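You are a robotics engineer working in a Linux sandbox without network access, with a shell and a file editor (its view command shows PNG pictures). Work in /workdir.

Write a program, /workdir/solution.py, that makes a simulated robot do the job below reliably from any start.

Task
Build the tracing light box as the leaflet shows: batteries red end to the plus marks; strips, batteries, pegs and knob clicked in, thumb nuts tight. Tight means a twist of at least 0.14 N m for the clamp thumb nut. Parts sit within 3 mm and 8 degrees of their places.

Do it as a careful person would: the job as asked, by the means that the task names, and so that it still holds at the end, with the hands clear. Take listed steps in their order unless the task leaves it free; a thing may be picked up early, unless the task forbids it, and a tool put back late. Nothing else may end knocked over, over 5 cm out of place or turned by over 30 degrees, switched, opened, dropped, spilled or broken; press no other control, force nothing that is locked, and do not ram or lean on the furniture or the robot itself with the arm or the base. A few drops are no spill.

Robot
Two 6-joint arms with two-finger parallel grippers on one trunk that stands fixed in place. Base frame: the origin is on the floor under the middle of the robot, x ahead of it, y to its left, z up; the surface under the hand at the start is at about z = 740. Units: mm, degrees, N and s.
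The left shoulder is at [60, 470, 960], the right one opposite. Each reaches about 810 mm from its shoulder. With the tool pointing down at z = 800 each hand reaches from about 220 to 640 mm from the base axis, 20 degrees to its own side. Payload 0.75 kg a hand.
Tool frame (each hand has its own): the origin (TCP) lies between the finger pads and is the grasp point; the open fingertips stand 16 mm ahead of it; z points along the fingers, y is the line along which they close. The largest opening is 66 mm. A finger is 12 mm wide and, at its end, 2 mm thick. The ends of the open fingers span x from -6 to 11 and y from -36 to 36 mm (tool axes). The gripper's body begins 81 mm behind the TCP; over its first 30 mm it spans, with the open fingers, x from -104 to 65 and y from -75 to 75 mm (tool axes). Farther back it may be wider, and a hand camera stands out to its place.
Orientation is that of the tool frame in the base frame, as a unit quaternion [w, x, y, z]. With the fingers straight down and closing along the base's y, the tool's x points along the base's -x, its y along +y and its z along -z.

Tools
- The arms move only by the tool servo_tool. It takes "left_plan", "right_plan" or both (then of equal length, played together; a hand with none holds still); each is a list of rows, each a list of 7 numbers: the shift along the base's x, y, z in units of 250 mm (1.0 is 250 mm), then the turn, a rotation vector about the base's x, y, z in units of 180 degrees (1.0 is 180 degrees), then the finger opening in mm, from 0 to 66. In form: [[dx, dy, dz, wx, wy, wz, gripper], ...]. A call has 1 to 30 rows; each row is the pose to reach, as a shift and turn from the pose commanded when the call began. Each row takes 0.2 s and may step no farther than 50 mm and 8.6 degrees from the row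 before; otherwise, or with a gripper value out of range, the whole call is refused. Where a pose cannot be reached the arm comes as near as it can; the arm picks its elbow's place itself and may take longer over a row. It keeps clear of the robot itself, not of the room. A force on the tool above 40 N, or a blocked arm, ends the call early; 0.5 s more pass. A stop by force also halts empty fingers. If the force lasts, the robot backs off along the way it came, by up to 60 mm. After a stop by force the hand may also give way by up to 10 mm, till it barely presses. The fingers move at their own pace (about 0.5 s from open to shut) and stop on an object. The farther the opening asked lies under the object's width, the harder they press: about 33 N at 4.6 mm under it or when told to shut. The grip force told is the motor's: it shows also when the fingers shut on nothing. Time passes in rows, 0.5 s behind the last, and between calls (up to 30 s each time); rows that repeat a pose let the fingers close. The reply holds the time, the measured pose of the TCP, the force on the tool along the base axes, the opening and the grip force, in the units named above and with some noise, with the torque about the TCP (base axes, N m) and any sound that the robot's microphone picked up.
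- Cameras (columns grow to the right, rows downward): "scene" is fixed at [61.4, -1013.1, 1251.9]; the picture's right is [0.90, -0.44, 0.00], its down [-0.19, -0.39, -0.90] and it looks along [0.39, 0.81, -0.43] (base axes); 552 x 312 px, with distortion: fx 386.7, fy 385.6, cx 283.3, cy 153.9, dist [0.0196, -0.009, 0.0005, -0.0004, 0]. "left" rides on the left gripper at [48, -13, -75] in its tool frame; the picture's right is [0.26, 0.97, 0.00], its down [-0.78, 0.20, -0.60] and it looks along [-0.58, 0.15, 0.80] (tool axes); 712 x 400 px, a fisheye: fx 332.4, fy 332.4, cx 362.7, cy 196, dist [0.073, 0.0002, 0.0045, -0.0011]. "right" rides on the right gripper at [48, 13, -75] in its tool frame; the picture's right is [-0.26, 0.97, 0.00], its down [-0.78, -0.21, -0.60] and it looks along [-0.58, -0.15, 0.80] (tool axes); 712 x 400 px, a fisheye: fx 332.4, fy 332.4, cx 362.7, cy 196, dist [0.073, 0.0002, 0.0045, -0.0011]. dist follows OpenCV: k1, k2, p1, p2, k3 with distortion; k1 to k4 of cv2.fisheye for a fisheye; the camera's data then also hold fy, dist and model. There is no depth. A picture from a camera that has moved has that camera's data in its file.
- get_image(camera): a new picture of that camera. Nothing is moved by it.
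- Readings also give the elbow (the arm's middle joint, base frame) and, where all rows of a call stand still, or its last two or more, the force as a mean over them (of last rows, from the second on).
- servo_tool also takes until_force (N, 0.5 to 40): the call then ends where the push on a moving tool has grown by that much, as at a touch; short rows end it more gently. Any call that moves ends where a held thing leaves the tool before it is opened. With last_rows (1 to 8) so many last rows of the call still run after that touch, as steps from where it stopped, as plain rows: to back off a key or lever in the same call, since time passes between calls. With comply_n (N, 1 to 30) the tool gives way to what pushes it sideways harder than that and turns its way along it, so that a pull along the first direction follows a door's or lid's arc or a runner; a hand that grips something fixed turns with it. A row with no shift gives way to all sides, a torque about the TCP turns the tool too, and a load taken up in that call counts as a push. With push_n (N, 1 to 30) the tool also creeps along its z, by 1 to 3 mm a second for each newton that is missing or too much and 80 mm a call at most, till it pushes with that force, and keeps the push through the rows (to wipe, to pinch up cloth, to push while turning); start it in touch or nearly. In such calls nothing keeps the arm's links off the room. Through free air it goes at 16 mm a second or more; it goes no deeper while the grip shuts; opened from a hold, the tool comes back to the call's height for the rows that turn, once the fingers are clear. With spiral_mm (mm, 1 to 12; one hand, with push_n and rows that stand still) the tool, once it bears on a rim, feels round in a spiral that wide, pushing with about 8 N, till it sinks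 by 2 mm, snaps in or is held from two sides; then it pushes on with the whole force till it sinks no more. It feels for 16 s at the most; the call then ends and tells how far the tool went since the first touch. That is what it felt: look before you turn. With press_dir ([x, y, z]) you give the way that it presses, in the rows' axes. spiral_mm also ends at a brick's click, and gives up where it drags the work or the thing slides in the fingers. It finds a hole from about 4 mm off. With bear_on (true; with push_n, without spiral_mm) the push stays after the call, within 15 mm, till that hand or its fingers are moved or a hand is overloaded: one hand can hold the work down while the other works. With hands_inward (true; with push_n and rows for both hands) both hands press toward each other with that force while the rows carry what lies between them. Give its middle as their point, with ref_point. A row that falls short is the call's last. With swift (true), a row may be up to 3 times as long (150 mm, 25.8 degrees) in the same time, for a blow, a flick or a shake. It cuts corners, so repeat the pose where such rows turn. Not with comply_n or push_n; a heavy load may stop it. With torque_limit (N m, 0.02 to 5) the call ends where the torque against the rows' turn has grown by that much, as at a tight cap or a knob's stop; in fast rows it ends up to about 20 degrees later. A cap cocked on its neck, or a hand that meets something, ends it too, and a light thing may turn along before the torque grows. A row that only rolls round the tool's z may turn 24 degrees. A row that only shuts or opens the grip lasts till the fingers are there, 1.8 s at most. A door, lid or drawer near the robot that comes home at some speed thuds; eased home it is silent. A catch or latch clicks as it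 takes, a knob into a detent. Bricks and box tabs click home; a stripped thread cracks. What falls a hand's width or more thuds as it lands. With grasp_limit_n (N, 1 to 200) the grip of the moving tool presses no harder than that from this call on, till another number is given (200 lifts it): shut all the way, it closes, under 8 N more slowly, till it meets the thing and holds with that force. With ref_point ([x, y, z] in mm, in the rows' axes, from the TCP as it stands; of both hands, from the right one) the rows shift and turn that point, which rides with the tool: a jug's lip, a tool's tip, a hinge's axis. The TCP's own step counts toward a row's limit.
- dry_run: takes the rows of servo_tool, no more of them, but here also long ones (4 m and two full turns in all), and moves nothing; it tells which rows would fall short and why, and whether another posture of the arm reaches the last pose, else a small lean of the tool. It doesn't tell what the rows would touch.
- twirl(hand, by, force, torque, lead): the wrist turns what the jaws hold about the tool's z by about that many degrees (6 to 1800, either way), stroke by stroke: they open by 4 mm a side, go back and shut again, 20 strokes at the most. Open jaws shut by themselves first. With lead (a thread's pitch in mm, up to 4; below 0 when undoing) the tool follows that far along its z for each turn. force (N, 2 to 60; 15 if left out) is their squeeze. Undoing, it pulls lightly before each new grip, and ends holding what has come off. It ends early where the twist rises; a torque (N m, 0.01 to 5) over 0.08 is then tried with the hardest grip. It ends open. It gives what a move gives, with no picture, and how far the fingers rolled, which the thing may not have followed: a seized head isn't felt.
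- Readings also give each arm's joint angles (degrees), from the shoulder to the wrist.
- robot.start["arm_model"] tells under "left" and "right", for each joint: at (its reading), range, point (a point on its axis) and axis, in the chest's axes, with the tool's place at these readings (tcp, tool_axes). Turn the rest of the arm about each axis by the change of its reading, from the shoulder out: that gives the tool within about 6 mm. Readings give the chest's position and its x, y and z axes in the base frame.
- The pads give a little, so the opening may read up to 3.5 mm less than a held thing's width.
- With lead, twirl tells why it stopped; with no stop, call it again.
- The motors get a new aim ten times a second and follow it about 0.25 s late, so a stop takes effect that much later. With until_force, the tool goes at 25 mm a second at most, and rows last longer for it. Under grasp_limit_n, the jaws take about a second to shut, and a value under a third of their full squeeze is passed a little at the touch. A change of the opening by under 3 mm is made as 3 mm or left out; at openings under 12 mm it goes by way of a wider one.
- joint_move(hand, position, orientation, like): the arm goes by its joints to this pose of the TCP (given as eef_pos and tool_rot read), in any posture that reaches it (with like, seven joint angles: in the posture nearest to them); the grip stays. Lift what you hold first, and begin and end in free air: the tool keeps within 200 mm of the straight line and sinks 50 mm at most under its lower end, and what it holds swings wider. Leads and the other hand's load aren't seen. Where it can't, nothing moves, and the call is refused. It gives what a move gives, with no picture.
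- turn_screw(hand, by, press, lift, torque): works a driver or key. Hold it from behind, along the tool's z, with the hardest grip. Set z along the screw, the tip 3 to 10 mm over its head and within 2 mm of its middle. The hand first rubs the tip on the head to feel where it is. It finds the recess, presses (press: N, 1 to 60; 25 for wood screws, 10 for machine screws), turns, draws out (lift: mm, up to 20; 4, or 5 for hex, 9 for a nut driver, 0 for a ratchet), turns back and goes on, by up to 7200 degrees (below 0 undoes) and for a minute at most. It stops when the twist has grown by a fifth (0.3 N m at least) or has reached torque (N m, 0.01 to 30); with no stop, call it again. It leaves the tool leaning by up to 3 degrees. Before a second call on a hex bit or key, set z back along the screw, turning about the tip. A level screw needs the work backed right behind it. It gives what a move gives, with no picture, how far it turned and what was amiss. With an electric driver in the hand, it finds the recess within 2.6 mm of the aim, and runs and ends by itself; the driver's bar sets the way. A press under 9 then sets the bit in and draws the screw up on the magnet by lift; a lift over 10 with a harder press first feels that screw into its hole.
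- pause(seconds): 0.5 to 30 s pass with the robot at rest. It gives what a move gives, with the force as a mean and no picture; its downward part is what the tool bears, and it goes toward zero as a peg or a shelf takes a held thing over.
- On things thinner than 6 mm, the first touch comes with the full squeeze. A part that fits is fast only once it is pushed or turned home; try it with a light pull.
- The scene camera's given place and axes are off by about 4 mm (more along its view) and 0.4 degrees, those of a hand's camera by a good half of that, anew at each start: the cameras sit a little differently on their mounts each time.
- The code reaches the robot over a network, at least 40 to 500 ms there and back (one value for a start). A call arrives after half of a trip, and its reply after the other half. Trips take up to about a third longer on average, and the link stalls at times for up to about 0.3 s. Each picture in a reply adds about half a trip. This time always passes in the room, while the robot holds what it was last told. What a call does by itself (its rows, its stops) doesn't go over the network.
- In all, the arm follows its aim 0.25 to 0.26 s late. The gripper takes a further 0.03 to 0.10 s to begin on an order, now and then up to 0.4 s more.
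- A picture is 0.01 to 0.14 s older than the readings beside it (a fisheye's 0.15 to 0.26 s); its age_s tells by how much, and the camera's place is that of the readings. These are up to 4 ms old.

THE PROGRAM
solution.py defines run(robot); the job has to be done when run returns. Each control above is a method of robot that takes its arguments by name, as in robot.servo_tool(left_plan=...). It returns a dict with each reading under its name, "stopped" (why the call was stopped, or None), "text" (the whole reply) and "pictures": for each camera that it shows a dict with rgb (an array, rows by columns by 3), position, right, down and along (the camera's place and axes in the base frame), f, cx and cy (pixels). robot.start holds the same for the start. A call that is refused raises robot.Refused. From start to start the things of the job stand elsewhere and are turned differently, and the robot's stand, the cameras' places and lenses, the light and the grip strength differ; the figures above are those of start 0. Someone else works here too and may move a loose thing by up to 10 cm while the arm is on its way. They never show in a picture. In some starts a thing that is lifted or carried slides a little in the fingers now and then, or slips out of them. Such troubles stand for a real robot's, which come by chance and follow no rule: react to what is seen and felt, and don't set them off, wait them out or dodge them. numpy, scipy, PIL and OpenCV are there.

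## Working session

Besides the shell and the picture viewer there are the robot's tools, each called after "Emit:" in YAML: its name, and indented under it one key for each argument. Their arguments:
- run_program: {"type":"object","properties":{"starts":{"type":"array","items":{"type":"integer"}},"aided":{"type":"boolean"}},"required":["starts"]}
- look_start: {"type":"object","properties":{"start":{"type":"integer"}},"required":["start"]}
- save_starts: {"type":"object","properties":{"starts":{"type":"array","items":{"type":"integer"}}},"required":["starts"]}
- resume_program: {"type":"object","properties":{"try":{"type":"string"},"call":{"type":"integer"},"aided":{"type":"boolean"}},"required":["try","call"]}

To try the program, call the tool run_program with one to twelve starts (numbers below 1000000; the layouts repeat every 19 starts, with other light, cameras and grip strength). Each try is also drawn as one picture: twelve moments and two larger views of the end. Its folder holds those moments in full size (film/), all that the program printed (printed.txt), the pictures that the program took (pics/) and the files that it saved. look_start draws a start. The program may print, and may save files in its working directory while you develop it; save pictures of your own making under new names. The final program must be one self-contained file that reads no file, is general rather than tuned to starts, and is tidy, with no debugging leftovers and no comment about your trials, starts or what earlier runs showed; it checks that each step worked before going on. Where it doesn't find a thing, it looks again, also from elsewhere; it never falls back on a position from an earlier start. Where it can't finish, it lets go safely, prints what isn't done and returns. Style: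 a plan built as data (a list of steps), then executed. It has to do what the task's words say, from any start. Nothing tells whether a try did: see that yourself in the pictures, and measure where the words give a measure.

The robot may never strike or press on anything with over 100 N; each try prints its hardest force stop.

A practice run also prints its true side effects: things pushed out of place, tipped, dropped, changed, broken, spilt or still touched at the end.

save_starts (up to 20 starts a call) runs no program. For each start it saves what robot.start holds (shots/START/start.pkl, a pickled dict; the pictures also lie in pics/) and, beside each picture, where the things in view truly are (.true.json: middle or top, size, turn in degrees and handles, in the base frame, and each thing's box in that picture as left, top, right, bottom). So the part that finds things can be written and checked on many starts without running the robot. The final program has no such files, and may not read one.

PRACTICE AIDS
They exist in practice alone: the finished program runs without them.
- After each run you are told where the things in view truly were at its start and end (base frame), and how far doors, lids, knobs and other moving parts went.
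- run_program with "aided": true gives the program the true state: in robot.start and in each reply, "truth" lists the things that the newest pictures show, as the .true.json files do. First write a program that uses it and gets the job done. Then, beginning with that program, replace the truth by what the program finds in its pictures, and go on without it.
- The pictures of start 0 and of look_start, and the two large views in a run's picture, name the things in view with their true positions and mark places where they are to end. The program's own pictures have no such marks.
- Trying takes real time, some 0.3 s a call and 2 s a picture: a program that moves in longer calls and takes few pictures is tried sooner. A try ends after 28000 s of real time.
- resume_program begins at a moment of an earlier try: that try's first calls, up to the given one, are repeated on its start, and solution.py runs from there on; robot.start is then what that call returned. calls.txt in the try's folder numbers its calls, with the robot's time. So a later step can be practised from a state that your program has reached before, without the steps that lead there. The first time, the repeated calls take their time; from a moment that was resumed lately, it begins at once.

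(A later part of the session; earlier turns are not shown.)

```bash
cd /workdir && wc -l src/*.py && cat src/a_base.py src/b_shape.py src/c_arm.py
```

```text
    88 src/a_base.py
   136 src/b_shape.py
   113 src/c_arm.py
   189 src/d_see.py
   140 src/e_things.py
   119 src/f_rig.py
   179 src/g_arm.py
   294 src/i_find.py
   297 src/j_plan.py
   181 src/k_world.py
   239 src/l_hands.py
   135 src/m_seat.py
   182 src/n_nuts.py
    66 src/p_plan.py
  2358 total
import itertools
from dataclasses import dataclass, field
from functools import cache

import cv2
import numpy as np
from scipy import ndimage
from scipy.spatial import ConvexHull
from scipy.spatial.transform import Rotation

# ----------------------------------------------------------------------------------------------
# Rigid motions (4 x 4 matrices; mm and degrees)
# ----------------------------------------------------------------------------------------------

X, Y, Z = np.eye(3)


class Trouble(Exception):
    """A step did not work out."""


def norm(v):
    return float(np.linalg.norm(v))


def unit(v):
    v = np.asarray(v, float)
    return v / np.maximum(np.linalg.norm(v, axis=-1, keepdims=True), 1e-12)


def rot(axis, degrees):
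    return turn_matrix(unit(axis) * degrees)


def turn_matrix(vector):
    return cv2.Rodrigues(np.radians(np.asarray(vector, float)))[0]


def turn_vector(matrix):
    return np.degrees(Rotation.from_matrix(matrix[:3, :3]).as_rotvec())


def pose(place=(0, 0, 0), axes=np.eye(3)):
    T = np.eye(4)
    T[:3, :3], T[:3, 3] = axes, place
    return T


def inv(T):
    return pose(-T[:3, :3].T @ T[:3, 3], T[:3, :3].T)


def apply(T, points):
    return np.asarray(points, float) @ T[:3, :3].T + T[:3, 3]


def moved(T, step):
    """T shifted by step[:3] and turned about its own origin by step[3:], in the outer axes."""
    return pose(T[:3, 3] + step[:3], turn_matrix(step[3:]) @ T[:3, :3])


def shifted(T, shift):
    return pose(shift) @ T


def swung(T, centre, degrees):
    """T turned about the vertical through a point."""
    return pose(centre, rot(Z, degrees)) @ pose(-centre) @ T


def gap(A, B):
    """The step that takes A to B."""
    return np.r_[B[:3, 3] - A[:3, 3], turn_vector(B[:3, :3] @ A[:3, :3].T)]


def angle(a, b):
    return float(np.degrees(np.arccos(np.clip(unit(a) @ unit(b), -1, 1))))


def heading(v):
    return float(np.degrees(np.arctan2(v[1], v[0])))


def frame(z, x):
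    """Axes with the given z, and with x as near to the given one as can be."""
    z = unit(z)
    y = unit(np.cross(z, x))
    return np.column_stack([np.cross(y, z), y, z])
# ----------------------------------------------------------------------------------------------
# Shapes made of blocks and rods
# ----------------------------------------------------------------------------------------------

COLOURS = dict(mat=(95, 145, 120), wood=(225, 175, 115), table=(240, 215, 165), white=(240, 240, 238),
               black=(48, 48, 52), steel=(165, 160, 155), brass=(185, 155, 50), blue=(60, 100, 200),
               red=(185, 35, 35), orange=(230, 120, 50), grey=(130, 130, 136), led=(240, 220, 70),
               hole=(14, 14, 14), alloy=(205, 207, 210))
PAINT = {name: i for i, name in enumerate(COLOURS)}
PALETTE = np.array(list(COLOURS.values()), float)


def block(xs, ys, zs, paint, axes=np.eye(3)):
    ends = np.array([xs, ys, zs], float)
    return False, ends.mean(1), np.abs(ends[:, 1] - ends[:, 0]) / 2, axes, PAINT[paint]


def rod(x, y, zs, radius, paint):
    return True, np.array([x, y, np.mean(zs)]), np.array([radius, radius, abs(zs[1] - zs[0]) / 2]), np.eye(3), PAINT[paint]


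def span(middle, width):
    return middle - width / 2, middle + width / 2


class Shape:
    """Solids in a frame of their own, with points on their edges and on their skin."""

    def __init__(self, solids, step=1.5):
        self.solids = solids
        self.round, self.middle, self.half, self.axes, self.paint = (np.array(a) for a in zip(*solids))
        marks = []
        for k, (is_round, _, half, _, _) in enumerate(solids):
            if is_round:
                a = np.linspace(0, 2 * np.pi, max(12, int(2 * np.pi * half[0] / min(step, 1.0))), endpoint=False)
                for end in (-1, 1):
                    marks += [(k, np.cos(t), np.sin(t), end, -np.sin(t), np.cos(t), 0) for t in a]
                continue
            for i in np.flatnonzero(half > 0.7):
                count = int(np.clip(2 * half[i] / step, 1, 260))
                for s, t in itertools.product((-1, 1), repeat=2):
                    marks += [(k, *np.roll([u, s, t], i), *np.eye(3)[i])
                              for u in (np.arange(count) + 0.5) / count * 2 - 1]
        self.marks = np.array(marks)
        rims = self.marks[self.round[self.marks[:, 0].astype(int)]]
        marks = np.vstack([self.marks] + [rims * (1, 1, 1, f, 1, 1, 1) for f in (0.2, 0.6)])
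        skin = self.points(marks[:, 0].astype(int), marks[:, 1:4])
        self.low, self.high = skin.min(0), skin.max(0)
        self.size = float(np.linalg.norm(skin, axis=1).max())
        self.skin = skin[np.unique(np.round(skin / max(2.5, self.size / 20)), axis=0, return_index=True)[1]]

    def edges(self, eye):
        """Solid, scaled place and direction of points on the edges and outlines seen from eye."""
        marks = [self.marks]
        for k in np.flatnonzero(self.round & (self.half[:, 2] > 1.2)):
            e = (eye - self.middle[k]) @ self.axes[k]
            if np.hypot(e[0], e[1]) > 1.2 * self.half[k, 0]:
                spread = np.arccos(self.half[k, 0] / np.hypot(e[0], e[1]))
                count = int(2 * self.half[k, 2])
                for a in np.arctan2(e[1], e[0]) + np.array([-spread, spread]):
                    marks.append([(k, np.cos(a), np.sin(a), u, 0, 0, 1)
                                  for u in (np.arange(count) + 0.5) / count * 2 - 1])
        marks = np.vstack(marks)
        k = marks[:, 0].astype(int)
        return k, marks[:, 1:4], np.einsum("nij,nj->ni", self.axes[k], marks[:, 4:])

    def points(self, k, scaled):
        return self.middle[k] + np.einsum("nij,nj->ni", self.axes[k], scaled * self.half[k])


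def joined(bodies):
    """One shape of several at their poses."""
    return Shape([(is_round, apply(T, middle), half, T[:3, :3] @ axes, paint)
                  for shape, T in bodies for is_round, middle, half, axes, paint in shape.solids])


class Scene:
    """Shapes at their poses, for rays and distances."""

    def __init__(self, bodies):
        self.first = np.cumsum([0] + [len(shape.round) for shape, _ in bodies])
        self.body = np.repeat(np.arange(len(bodies)), np.diff(self.first))
        self.round = np.concatenate([shape.round for shape, _ in bodies])
        self.half = np.concatenate([shape.half for shape, _ in bodies])
        self.paint = np.concatenate([shape.paint for shape, _ in bodies])
        self.middle = np.concatenate([apply(T, shape.middle) for shape, T in bodies])
        self.axes = np.concatenate([T[:3, :3] @ shape.axes for shape, T in bodies])
        self.radius = np.linalg.norm(self.half, axis=1)
        self.extent = np.einsum("kij,kj->ki", np.abs(self.axes), self.half)

    def cast(self, eye, rays):
        """Depth, solid (-1 for none) and surface normal where the rays first hit."""
        to = self.middle - eye
        ray, k = np.nonzero((to * to).sum(1) - (rays @ to.T) ** 2 < self.radius ** 2)
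        o = np.einsum("ki,kij->kj", -to, self.axes)[k]
        d = np.einsum("ni,nij->nj", rays[ray], self.axes[k]) + 1e-12
        t = np.stack([(-self.half[k] - o) / d, (self.half[k] - o) / d])
        near, far = t.min(0), t.max(0)
        is_round = self.round[k]
        a, b = (d[:, :2] ** 2).sum(1), (o[:, :2] * d[:, :2]).sum(1)
        root = b * b - a * ((o[:, :2] ** 2).sum(1) - self.half[k, 0] ** 2)
        near[is_round, 0] = np.where(root > 0, (-b - np.sqrt(np.abs(root))) / a, np.inf)[is_round]
        far[is_round, 0] = ((-b + np.sqrt(np.abs(root))) / a)[is_round]
        near[is_round, 1], far[is_round, 1] = -np.inf, np.inf
        enter = near.max(1)
        hits = np.flatnonzero((enter < far.min(1)) & (enter > 0))
        hits = hits[np.argsort(-enter[hits])]
        face = near[hits].argmax(1)
        local = -np.sign(d[hits]) * np.eye(3)[face]
        wall = is_round[hits] & (face == 0)
        local[wall] = unit((o + d * np.minimum(enter, 1e6)[:, None])[hits][wall] * (1, 1, 0))
        depth, solid, normal = np.full(len(rays), 1e6), np.full(len(rays), -1), np.tile(Z, (len(rays), 1))
        depth[ray[hits]], solid[ray[hits]] = enter[hits], k[hits]
        normal[ray[hits]] = np.einsum("nij,nj->ni", self.axes[k[hits]], local)
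        return depth, solid, normal

    def looks(self, solid, normal):
        """The colours expected of those hits."""
        paint = np.where(solid < 0, PAINT["table"], self.paint[solid])
        return paint, PALETTE[paint] * (0.72 + 0.28 * np.maximum(normal[:, 2:], -0.5))

    def distance(self, points, within=25.0):
        """Each point's distance to the nearest solid (negative inside), capped at within."""
        low, high = self.middle - self.extent - within, self.middle + self.extent + within
        near = np.flatnonzero(((low < points.max(0)) & (high > points.min(0))).all(1))
        boxed = [(points[:, axis, None] > low[near, axis]) & (points[:, axis, None] < high[near, axis]) for axis in range(3)]
        i, k = np.nonzero(boxed[0] & boxed[1] & boxed[2])
        k = near[k]
        local = np.einsum("ni,nij->nj", points[i] - self.middle[k], self.axes[k])
        out = np.abs(local) - self.half[k]
        is_round = self.round[k]
        out[is_round, 0] = (np.hypot(local[:, 0], local[:, 1]) - self.half[k, 0])[is_round]
        out[is_round, 1] = -1e3
        result = np.full(len(points), within)
        np.minimum.at(result, i, np.linalg.norm(np.maximum(out, 0), axis=1) + np.minimum(out.max(1), 0))
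        return result
# ----------------------------------------------------------------------------------------------
# The arms and the grippers
# ----------------------------------------------------------------------------------------------

SIDE = dict(left=-1, right=1)
UPPER_ARM, FOREARM, WRIST_TO_TCP = np.array([59.55, 0, 300]), 300.0, 199.8
JOINT_LOW = np.array([-175, -104, 11.3, -175, -105, -175])
JOINT_HIGH = np.array([175, 70, 152, 175, 126, 175])
TRUNK = Shape([block((-100, 170), (-800, 800), (500, 950), "black")], 100)
DOWN = np.diag([-1.0, 1.0, -1.0])
TIP = np.array([3.8, 0, 16])
CAMERA_PLACE, CAMERA_VIEW = np.array([48, 0, -75.4]), np.array([-0.585, 0, 0.811])
FINGER_EDGES = np.array([[(-1.0, 0, 16), (-21, 5.44, -40)], [(-1, 0, 15.75), (8, 0.15, 16.2)],
                         [(8.58, 2.1, 16), (17.94, 21.47, -30)]])


def shoulder(side):
    return np.array([60.0, -470.0 * SIDE[side], 960.0])


def links(side, joints):
    """Tool pose, elbow, wrist and the six joint axes for these joint angles."""
    s = SIDE[side]
    waist = rot(Z, s * joints[0])
    upper = waist @ rot(Y, joints[1])
    fore = upper @ rot(Y, joints[2])
    rolled = fore @ rot(Z, s * joints[3])
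    tool = rolled @ rot(Y, joints[4]) @ rot(Z, s * joints[5])
    elbow = shoulder(side) + upper @ UPPER_ARM
    wrist = elbow + FOREARM * fore[:, 2]
    axes = np.array([s * Z, waist[:, 1], waist[:, 1], s * fore[:, 2], rolled[:, 1], s * tool[:, 2]])
    return pose(wrist + WRIST_TO_TCP * tool[:, 2], tool), elbow, wrist, axes


def jacobian(side, joints):
    """The tool's step (mm, degrees) for one degree of each joint."""
    tool, elbow, wrist, axes = links(side, joints)
    pivots = np.array([shoulder(side), shoulder(side), elbow, wrist, wrist, wrist])
    return np.vstack([np.radians(np.cross(axes, tool[:3, 3] - pivots)).T, axes.T])


def postures(side, tools):
    """For tool poses: the joint angles with the elbow up, and the distance from the shoulder to the wrist."""
    s, upper = SIDE[side], norm(UPPER_ARM)
    w = tools[..., :3, 3] - WRIST_TO_TCP * tools[..., :3, 2] - shoulder(side)
    stretch = np.linalg.norm(w, axis=-1)
    bend = np.arccos(np.clip((stretch ** 2 - upper ** 2 - FOREARM ** 2) / (2 * upper * FOREARM), -1, 1))
    waist, crank = np.arctan2(w[..., 1], w[..., 0]), np.arctan2(UPPER_ARM[0], UPPER_ARM[2])
    lean = np.arctan2(np.hypot(w[..., 0], w[..., 1]), w[..., 2]) - np.arctan2(FOREARM * np.sin(bend), upper + FOREARM * np.cos(bend))
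    cw, sw, cl, sl = (f(a)[..., None] for a in (waist, lean + bend) for f in (np.cos, np.sin))
    ahead, across, up = cw * tools[..., 0, :3] + sw * tools[..., 1, :3], cw * tools[..., 1, :3] - sw * tools[..., 0, :3], tools[..., 2, :3]
    under, along = cl * ahead - sl * up, sl * ahead + cl * up
    return np.degrees(np.stack([s * waist, lean - crank, bend + crank, s * np.arctan2(across[..., 2], under[..., 2]),
                                np.arccos(np.clip(along[..., 2], -1, 1)), s * np.arctan2(along[..., 1], -along[..., 0])], -1)), stretch


def camera_mount(side):
    s = SIDE[side]
    axes = np.array([[-0.256 * s, -0.7756, -0.577], [0.9667, -0.2052 * s, -0.153 * s], [0, -0.597, 0.8022]])
    u, _, v = np.linalg.svd(axes)
    return pose((48, 12.7 * s, -75.4), u @ v)


def finger_rings(depths):
    """The corners of the finger on the tool's +y side, when shut, at these distances behind its tip."""
    d = np.asarray(depths, float)[:, None]
    back, front, inner, outer = -1 - 0.357 * d, 8.6 + 0.205 * d, 0.097 * d, np.minimum(2.1 + 0.42 * d, 25.5)
    return np.stack([np.c_[x, y, 16 - d] for x, y in ((back, inner), (front, inner), (front, outer), (back, outer))], 1)


def knuckle():
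    a = np.radians(np.arange(-90, 91, 15))
    return np.array([(x, y, z) for x, z in zip(19.5 + 11 * np.cos(a), -52 + 11 * np.sin(a)) for y in (6, 12, 19, 25.5)])


def both_fingers(points, opening):
    one = points.reshape(-1, 3) + (0, opening / 2, 0)
    return one, one * (1, -1, 1)


def finger_mask(picture, mount, opening):
    """Where the picture is free of the hand's own fingers."""
    base = np.array([(x, y, z) for x in np.linspace(-25, 22, 9) for y in (6, 17, 29) for z in (-50, -60, -68, -75)])
    mask = np.zeros(picture.rgb.shape[:2], np.uint8)
    for piece in (finger_rings(np.linspace(0, 30, 6)), finger_rings(np.linspace(30, 66, 6)), knuckle(), base):
        for points in both_fingers(piece, opening):
            cv2.fillConvexPoly(mask, cv2.convexHull(np.round(picture.pixel(apply(inv(mount), points))).astype(np.int32)), 1)
    return cv2.dilate(mask, np.ones((7, 7), np.uint8)) == 0


def skin(xs, ys, zs, step=9.0):
    axes = [np.linspace(a, b, int(abs(b - a) / step) + 2) for a, b in (xs, ys, zs)]
    return np.array([p for p in itertools.product(*axes) if any(v in ends for v, ends in zip(p, (xs, ys, zs)))])


def _finger_skin():
    rings = finger_rings([0, 2, 4, 6.5, 9, 12, 16, 21, 27, 34, 42, 51, 60, 70])
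    sides = [rings + (np.roll(rings, -1, 1) - rings) * u for u in (0, 0.25, 0.5, 0.75)]
    return np.vstack([np.reshape(sides, (-1, 3)), knuckle()[::3]])


FINGER_SKIN = _finger_skin()
BODY_SKIN = np.vstack([skin((-32, 24), (-75, 75), (-81, -115)), skin((-28, 28), (-26, 26), (-115, -215), 16),
                       skin((-104, -50), (-24, 24), (-105, -155), 12), skin((42, 65), (-24, 24), (-73, -97))])
BODY_CORNERS = BODY_SKIN[ConvexHull(BODY_SKIN).vertices]
BODY_MARGIN = 4.0


def hand_room(scene, tool, opening, within=25.0):
    """How near the gripper comes to the scene at a tool pose; its body counts as a little larger."""
    fingers = np.vstack(both_fingers(FINGER_SKIN, opening))
    return min(scene.distance(apply(tool, fingers), within).min(),
               scene.distance(apply(tool, BODY_SKIN), within + BODY_MARGIN).min() - BODY_MARGIN)
```

```bash
cd /workdir && cat src/d_see.py src/e_things.py
```

```text
# ----------------------------------------------------------------------------------------------
# Pictures, and fitting shapes to the edges in them
# ----------------------------------------------------------------------------------------------

class Picture:
    """One fisheye picture. self.pose is the camera's pose as best known."""

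    def __init__(self, data):
        self.rgb = np.asarray(data["rgb"])
        self.image = cv2.GaussianBlur(self.rgb.astype(np.float32), (0, 0), 0.7)
        self.focal = np.array([data["f"], data.get("fy", data["f"])], float)
        self.centre = np.array([data["cx"], data["cy"]], float)
        self.lens = np.array(data["dist"], float)
        u, _, v = np.linalg.svd(np.column_stack([data["right"], data["down"], data["along"]]))
        self.told = pose(data["position"], u @ v)
        self.pose = self.told
        self.free = np.ones(self.rgb.shape[:2], bool)
        self.paints = None

    def _bend(self, theta):
        t, k = theta * theta, self.lens
        return 1 + t * (k[0] + t * (k[1] + t * (k[2] + t * k[3])))

    def pixel(self, q):
        """Pixels of points given in the camera's frame."""
        r = np.hypot(q[..., 0], q[..., 1]) + 1e-12
        theta = np.minimum(np.arctan2(r, q[..., 2]), 1.7)
        return q[..., :2] * (theta * self._bend(theta) / r)[..., None] * self.focal + self.centre

    def project(self, points):
        return self.pixel((np.asarray(points, float) - self.pose[:3, 3]) @ self.pose[:3, :3])

    def rays(self, pixels):
        m = (np.asarray(pixels, float) - self.centre) / self.focal
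        theta = r = np.linalg.norm(m, axis=-1) + 1e-12
        for _ in range(6):
            theta = r / self._bend(theta)
        return np.concatenate([m * (np.sin(theta) / r)[..., None], np.cos(theta)[..., None]], -1) @ self.pose[:3, :3].T

    def on_level(self, pixels, height):
        rays = self.rays(pixels)
        return self.pose[:3, 3] + rays * ((height - self.pose[2, 3]) / np.minimum(rays[..., 2], -1e-3))[..., None]

    def shows(self, pixels, border=2):
        """Whether the pixels lie in the picture and not on the hand's own fingers."""
        rows, columns = self.free.shape
        u, v = np.round(pixels[..., 0]).astype(int), np.round(pixels[..., 1]).astype(int)
        inside = (u >= border) & (u < columns - border) & (v >= border) & (v < rows - border)
        return inside & self.free[np.clip(v, 0, rows - 1), np.clip(u, 0, columns - 1)]

    def colours(self, pixels):
        pixels = np.asarray(pixels, np.float32)
        if not pixels.size:
            return np.zeros(pixels.shape[:-1] + (3,))
        grid = pixels.reshape(len(pixels), -1, 2)
        found = cv2.remap(self.image, grid[..., 0], grid[..., 1], cv2.INTER_CUBIC, borderMode=cv2.BORDER_REPLICATE)
        return found.reshape(pixels.shape[:-1] + (3,))


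class Edges:
    """Points on the visible edges of one body of a scene, and the edges found near each in a picture."""

    PEAKS = 4

    def __init__(self, picture, bodies, index, reach, lines=None, spacing=4):
        self.picture = picture
        shape, T = bodies[index]
        scene, eye = Scene(bodies), picture.pose[:3, 3]
        solid, scaled, tangent = shape.edges(apply(inv(T), eye))
        local = shape.points(solid, scaled)
        if lines is not None:
            local, tangent = np.vstack([local, lines[0]]), np.vstack([tangent, lines[1]])
            solid, scaled = np.r_[solid, np.full(len(lines[0]), -1)], np.vstack([scaled, lines[0]])
        points = apply(T, local)
        pixels = picture.project(points)
        keep = np.flatnonzero(picture.shows(pixels))
        run = picture.project(points[keep] + 0.2 * tangent[keep] @ T[:3, :3].T) - pixels[keep]
        normal = unit(run)[:, ::-1] * (1, -1)
        cell = np.c_[pixels[keep] // spacing, solid[keep], np.round(normal * 1.5)].astype(np.int64)
        first = np.unique(cell @ (1, 1000, 10 ** 6, 10 ** 10, 10 ** 11), return_index=True)[1]
        keep, normal = keep[first], normal[first]
        points, pixels, solid = points[keep], pixels[keep], solid[keep]
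        line = solid < 0
        distance = np.linalg.norm(points - eye, axis=1)
        sides = []
        for side in (-1, 1):
            depth, hit, facing = scene.cast(eye, picture.rays(pixels + side * normal * np.where(line, 3, 1.3)[:, None]))
            sides.append((depth, hit, *scene.looks(hit, facing)))
        (_, hit0, paint0, colour0), (_, hit1, paint1, colour1) = sides
        own = solid + scene.first[index]
        hidden = scene.cast(eye, unit(points - eye))[0] < distance - 0.6
        change = colour1 - colour0
        strong = np.linalg.norm(change, axis=1) > 28
        shiny = (paint0 == PAINT["steel"]) | (paint1 == PAINT["steel"])
        step_edge = ((hit0 == own) | (hit1 == own)) & strong & ~shiny
        good = ~hidden & np.where(line, (paint0 == PAINT["mat"]) & (paint1 == PAINT["mat"]), step_edge)
        self.local, self.solid, self.scaled = local[keep][good], solid[good], scaled[keep][good]
        self.pixels, self.normal, self.line = pixels[good], normal[good], line[good]
        self.crease = (paint0 == paint1)[good] & ~self.line
        self._search(colour0[good], colour1[good], reach)

    def _search(self, before, after, reach):
        steps = np.arange(-reach - 3, reach + 3.01, 0.5)
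        pixels = self.pixels[:, None] + steps[:, None] * self.normal[:, None]
        seen = self.picture.colours(pixels)
        change = seen[:, 7:-3] - seen[:, 3:-7]
        size = np.linalg.norm(change, axis=2)
        level = seen[:, 5:-5].mean(2) + 25
        along = np.einsum("nsc,nc->ns", change, unit(after - before))
        hue = [np.linalg.norm(chroma(found) - chroma(wanted)[:, None], axis=2)
               for found, wanted in ((seen[:, :-10], before), (seen[:, 10:], after))]
        tinted = np.linalg.norm(chroma(after) - chroma(before), axis=1) > 0.15
        turned = tinted[:, None] & (np.einsum("nsc,nc->ns", chroma(seen[:, 10:]) - chroma(seen[:, :-10]),
                                              unit(chroma(after) - chroma(before))) > 0.08)
        response = np.where(turned | self.crease[:, None], size, np.maximum(along, 0))
        quality = np.minimum(response / level / 0.22, 1) * np.exp(-(hue[0] ** 2 + hue[1] ** 2) / 0.1)
        quality[self.crease] *= 0.6
        grey = seen.mean(2)
        ridge = grey[:, 5:-5] - (grey[:, :-10] + grey[:, 10:]) / 2
        lopsided = np.abs(grey[:, :-10] - grey[:, 10:])
        response[self.line] = ridge[self.line]
        quality[self.line] = (np.clip((ridge - 0.5 * lopsided) / level / 0.035, 0, 1)
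                              * np.exp(-(hue[0] ** 2 + hue[1] ** 2) / 0.05))[self.line]
        quality *= self.picture.shows(pixels[:, 5:-5])
        left, middle, right = response[:, :-2], response[:, 1:-1], response[:, 2:]
        wide = ndimage.maximum_filter1d(response, 7, axis=1)[:, 1:-1]
        score = np.where(middle >= wide, quality[:, 1:-1], 0)
        offset = steps[6:-6] + 0.25 * np.clip((left - right) / np.minimum(left - 2 * middle + right, -1e-6), -1, 1)
        best = np.argsort(-score, axis=1)[:, :self.PEAKS]
        self.offset, self.quality = np.take_along_axis(offset, best, 1), np.take_along_axis(score, best, 1)

    def across(self, T):
        """How far across the edge each point moves when the body has the pose T."""
        return ((self.picture.project(apply(T, self.local)) - self.pixels) * self.normal).sum(1)

    def slopes(self, T):
        here = self.across(T)
        return np.column_stack([(self.across(moved(T, 0.01 * e)) - here) / 0.01 for e in np.eye(6)])


def chroma(rgb):
    return (rgb + 12) / (rgb + 12).sum(-1, keepdims=True) * np.sqrt(3)


def settle(slopes, offset, quality, stiffness, pull, starts, scales):
    """From each start, the step that best lays the points on found edges; the best of them, with its information."""
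    x = starts
    for scale in scales:
        miss = offset - (x @ slopes.T)[..., None]
        like = quality * np.exp(-0.5 * (miss / scale) ** 2)
        share = like / (like.sum(2, keepdims=True) + 0.15)
        weight = share.sum(2) / (scale ** 2 * 3)
        aim = (share * offset).sum(2) / (scale ** 2 * 3)
        information = (slopes.T * weight[:, None]) @ slopes
        x = np.linalg.solve(information + stiffness, (aim @ slopes + stiffness @ pull)[..., None])[..., 0]
    miss = offset - (x @ slopes.T)[..., None]
    like = (quality * np.exp(-0.5 * (miss / max(scales[-1], 0.9)) ** 2)).max(2)
    best = np.argmax(like.sum(1) - 0.5 * np.einsum("ki,ij,kj->k", x - pull, stiffness, x - pull))
    return x[best], information[best], like[best]


@dataclass
class Fit:
    pose: np.ndarray
    match: float
    count: int
    information: np.ndarray
    edges: list = field(default_factory=list)


def fit_body(views, shape, guess, spread, reaches=(10, 4), lines=None, tries=24):
    """Fits a shape to views, each a picture with the other bodies in it. spread: the guess's 6 x 6 covariance."""
    stiffness, T = np.linalg.inv(spread), guess
    chance = np.random.default_rng(0)
    fit = Fit(guess, 0.0, 0, np.zeros((6, 6)))
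    for n, reach in enumerate(reaches):
        found = [Edges(picture, [(shape, T)] + others, 0, reach, lines, 4 if reach < 12 else 7)
                 for picture, others in views]
        if sum(len(e.local) for e in found) < 8:
            return Fit(guess, 0.0, 0, np.zeros((6, 6)))
        starts = np.zeros((1, 6))
        if n == 0:
            starts = np.vstack([starts, chance.multivariate_normal(np.zeros(6), spread, tries)])
        scales = np.r_[np.geomspace(max(reach / 3, 1.2), 1.0, 6), 0.7, 0.6]
        step, information, like = settle(np.vstack([e.slopes(T) for e in found]), np.vstack([e.offset for e in found]),
                                         np.vstack([e.quality for e in found]), stiffness, gap(T, guess), starts, scales)
        T = moved(T, step)
        fit = Fit(T, float(like.mean()), len(like), information, found)
    return fit
# ----------------------------------------------------------------------------------------------
# The kit. All places are in the board's frame: on the mat, under the middle of the four studs
# ----------------------------------------------------------------------------------------------

TABLE_LEVEL = -9.0
MAT_X, MAT_Y = (-225, 105), (-410, 330)
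STUDS = [(70, -78), (70, 78), (-70, -78), (-70, 78)]
HOLDERS_X, HOLDERS_Y, SHAFT_X = (-26, 4, 34, 64), -135, -59
POCKETS_Y = (-58, -29, 0, 29, 58)
RACK_X, RACK_HOLES = -185, (-56, 0, 56)
RACK = 2    # which of the board's solids it is
WALL_TOP, STUD_TOP = 29.6, 47.5
BOTH = (-1, 1)


def board_solids():
    parts = [block(MAT_X, MAT_Y, (-2, 0), "mat"), block(MAT_X, MAT_Y, (TABLE_LEVEL, -2), "wood"),
             block(span(RACK_X, 20), (-75, 75), (0, 8.8), "wood"),
             block((-80, 80), (-175, 90), (0, 10), "wood"), block((-60, 60), (-82, 82), (9, 10.3), "white"),
             rod(SHAFT_X, HOLDERS_Y, (10, 16), 8, "alloy"), rod(SHAFT_X, HOLDERS_Y, (16, 26), 3, "steel")]
    parts += [rod(RACK_X, y, (8.3, 8.85), 3.4, "hole") for y in RACK_HOLES]
    parts += [rod(x, y, (WALL_TOP, STUD_TOP), 2.8, "steel") for x, y in STUDS]
    for s in BOTH:
        parts += [block((s * 60, s * 80), (-90, 90), (10, WALL_TOP), "wood"),
                  block((-60, 60), (s * 82, s * 90), (10, WALL_TOP), "wood"),
                  block(span(10.3, 100), span(225 + s * 50, 9.8), (0, 7.5), "wood")]
        parts += [block(span(x, 25.3), span(225 + s * 60, 9.5), (0, 7.5), "wood") for x in (-180, -120)]
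        for y in POCKETS_Y:
            parts += [block((s * 49, s * 53), span(y, 18.6), (10, 18.6), "black")]
            parts += [block((s * 38, s * 49), (y + t * 7, y + t * 9.3), (10, 17.8), "black") for t in BOTH]
        for y, t in ((-175.7, -1), (90.7, 1)):
            parts += [block((s * 80.7, s * 86.6), (y - t * 14, y + t * 5.9), (0, 7.7), "wood"),
                      block((s * 66.7, s * 80.7), (y, y + t * 5.9), (0, 7.7), "wood")]
        parts += [block(span(x + s * 9.5, 4.4), span(y + t * 18, 4.4), (0, 4.7), "wood")
                  for x in (-170, -95) for y in (-245, -340.3) for t in BOTH]
    for x in HOLDERS_X:
        parts += [block(span(x, 8), span(HOLDERS_Y, 54), (10, 13.4), "black"),
                  block(span(x, 8), span(-169.4, 2), (10, 10.2), "red"),
                  block(span(x, 2), span(-169.4, 8), (10, 10.2), "red")]
        for s in BOTH:
            parts += [block(span(x, 12), (HOLDERS_Y + s * 26, HOLDERS_Y + s * 29), (10, 28), "steel")]
            parts += [block((x + t * 7.6, x + t * 10.3), span(HOLDERS_Y + s * 18, 5.6), (10, 20.9), "black") for t in BOTH]
    return parts


def grid_lines():
    marks = [(x, y, 0, 0, 1, 0) for x in np.arange(-210.2, 100, 50) for y in np.arange(-405, 315, 2.0)]
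    marks += [(x, y, 0, 1, 0, 0) for y in np.arange(-390.2, 315, 50) for x in np.arange(-220, 100, 2.0)]
    return np.split(np.array(marks), 2, axis=1)


BOARD, GRID, HERE = Shape(board_solids()), grid_lines(), np.eye(4)
FITTINGS = Shape(BOARD.solids[2:], 50)
TABLE = Shape([block((-250, 600), (-900, 900), (TABLE_LEVEL - 30, TABLE_LEVEL), "table")], 50)


def level(points):
    """The height of the bare mat or table at these places."""
    x, y = np.moveaxis(np.asarray(points)[..., :2], -1, 0)
    return np.where((x > MAT_X[0]) & (x < MAT_X[1]) & (y > MAT_Y[0]) & (y < MAT_Y[1]), 0.0, TABLE_LEVEL)


@dataclass
class Kind:
    """A sort of part. Its frame has z up when it is built in; a battery's z points to its red end."""
    shape: Shape
    paints: tuple         # those it is told by
    rests: list           # how it can lie: axes, and the turn about the vertical after which it looks the same
    pinches: list         # how it can be held: the line of the jaws, the width, the middle, and a cost
    twins: list           # the turns in its own frame that leave it as good as it was
    round: bool = False
    raised: float = 0.0   # by the blocks that it is laid out on
    pitch: float = 0.0    # of a row of like marks along its x
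    sockets: tuple = ()   # places where it may stand upright in the rack


def drilled(x, y, zs, radius):
    return rod(x, y, (zs[0] - 0.02, zs[1] + 0.02), radius, "hole")


def bar(paint, ticks, holes):
    return Shape([block((-10, 10), (-90, 90), (-4, 4), paint)] + [drilled(0, y, (-4, 4), r) for y, r in holes]
                 + [block((-8, 8), span(y, 2), (3.9, 4.03), "white") for y in ticks])


def along(line, width, direction, offsets, cost_per_mm=0.0, cost=0.0):
    return [(line, width, direction * offset, cost + cost_per_mm * abs(offset)) for offset in offsets]


UP, SIDEWAYS, UPSIDE_DOWN, ROLLED = np.eye(3), rot(Y, 90), rot(X, 180), rot(X, 90)
HALF_TURNS, SPINS = [UP, rot(Z, 180)], [rot(Z, a) for a in np.arange(0, 360, 10)]
PEG_SOCKETS = tuple((RACK_X, y, 14.7) for y in RACK_HOLES)
BAR_PINCHES = along(X, 20, Y, (0, -30, 30, -48, 48, -64, 64), 0.012)
KINDS = {
    "panel": Kind(Shape([block((-80, 80), (-90, 90), (-2, 2), "white")]
                        + [block((-24.8, 24.8), (s * 80, s * 90), (2, 14), "grey") for s in BOTH]
                        + [drilled(x, y, (-2, 2), 3.5) for x, y in STUDS]),
                  ("white", "grey"), [(UP, 180)], [(Y, 10, np.array([0, s * 85, 7]), 0) for s in BOTH], HALF_TURNS, raised=7.5),
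    "scale bar": Kind(bar("white", [], [(-78, 3.55), (78, 3.55)]), ("white",), [(UP, 180)], BAR_PINCHES, HALF_TURNS, raised=7.5),
    "peg bar": Kind(bar("black", (-58, -20, 20, 58), [(-78, 3.55), (78, 3.55), (-40, 3.3), (0, 3.3), (40, 3.3)]),
                    ("black",), [(UP, 180)], BAR_PINCHES, HALF_TURNS, raised=7.5),
    "battery": Kind(Shape([rod(0, 0, (-24.8, 11.2), 6.9, "blue"), rod(0, 0, (11.2, 24), 6.95, "red")]),
                    ("blue", "red"), [(SIDEWAYS, 360)], along(X, 14, Z, (0, -10, 10, -18, 18), 0.15), SPINS, True),
    "strip": Kind(Shape([block((-47.8, 47.8), (-5.85, 5.85), (-6.3, 6.2), "alloy"), block((-43, 43), (-5.2, 5.2), (6, 6.3), "white")]
                        + [block(span(x, 5), (-2.5, 2.5), (6, 6.5), "led") for x in np.arange(-35, 36, 10)]),
                  ("white", "led"), [(UP, 180), (ROLLED, 360), (UPSIDE_DOWN, 180)],
                  along(Y, 12, X, (0, -20, 20), 0.1) + along(Z, 13, X, (0, -25, 25), 0.02), HALF_TURNS, pitch=10),
    "nut": Kind(Shape([rod(0, 0, (-3.5, 6.4), 10.3, "brass"), rod(0, 0, (-6.4, -3.5), 7, "brass"), drilled(0, 0, (-6.4, 6.4), 3.1)]),
                ("brass",), [(UP, 0), (SIDEWAYS, 360), (UPSIDE_DOWN, 0)], along(X, 20.6, Z, (1.5,)) + along(Z, 13, Z, (0,)), SPINS, True),
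    "round peg": Kind(Shape([rod(0, 0, (-5.9, 5.9), 5.9, "orange"), rod(0, 0, (-12.5, -5.9), 2.8, "orange")]),
                      ("orange",), [(SIDEWAYS, 360), (UPSIDE_DOWN, 0)], along(X, 12, Z, (0,)) + along(X, 6, Z, (-9.5,), cost=3),
                      SPINS, True, sockets=PEG_SOCKETS),
    "flat peg": Kind(Shape([block((-3.5, 3.5), (-8.8, 8.8), (-5.9, 5.9), "orange"), block((-2.6, 2.6), (-2.9, 2.9), (-12.7, -5.9), "orange")]),
                     ("orange",), [(SIDEWAYS, 360), (ROLLED, 360), (UPSIDE_DOWN, 180), (rot(X, 49), 360)],
                     along(Y, 18, Z, (0,)) + along(X, 7, Z, (0,)) + along(Y, 6, Z, (-9.5,), cost=3) + along(X, 5.5, Z, (-9.5,), cost=3),
                     HALF_TURNS, sockets=PEG_SOCKETS),
    "knob": Kind(Shape([rod(0, 0, (-8, 8), 10.8, "black"), drilled(0, 0, (-8, 3), 3.4)]),
                 ("black",), [(UP, 0), (UPSIDE_DOWN, 0), (SIDEWAYS, 360)],
                 along(X, 22, Z, (0,)) + along(Z, 16, Z, (0,), cost=0.5), SPINS, True),
}


@dataclass(eq=False)
class Thing:
    name: str
    pose: np.ndarray
    worth: float      # how sure the pictures are of it
    built_in: bool = False
    clicked: bool = False
    setbacks: int = 0           # how often it could not be taken
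    balks: int = 0              # how often it would not go home from its guides
    ambiguous: bool = False     # whether the pictures would also allow it to lie another way up

    @property
    def kind(self):
        return KINDS[self.name]

    @property
    def shape(self):
        return self.kind.shape
```

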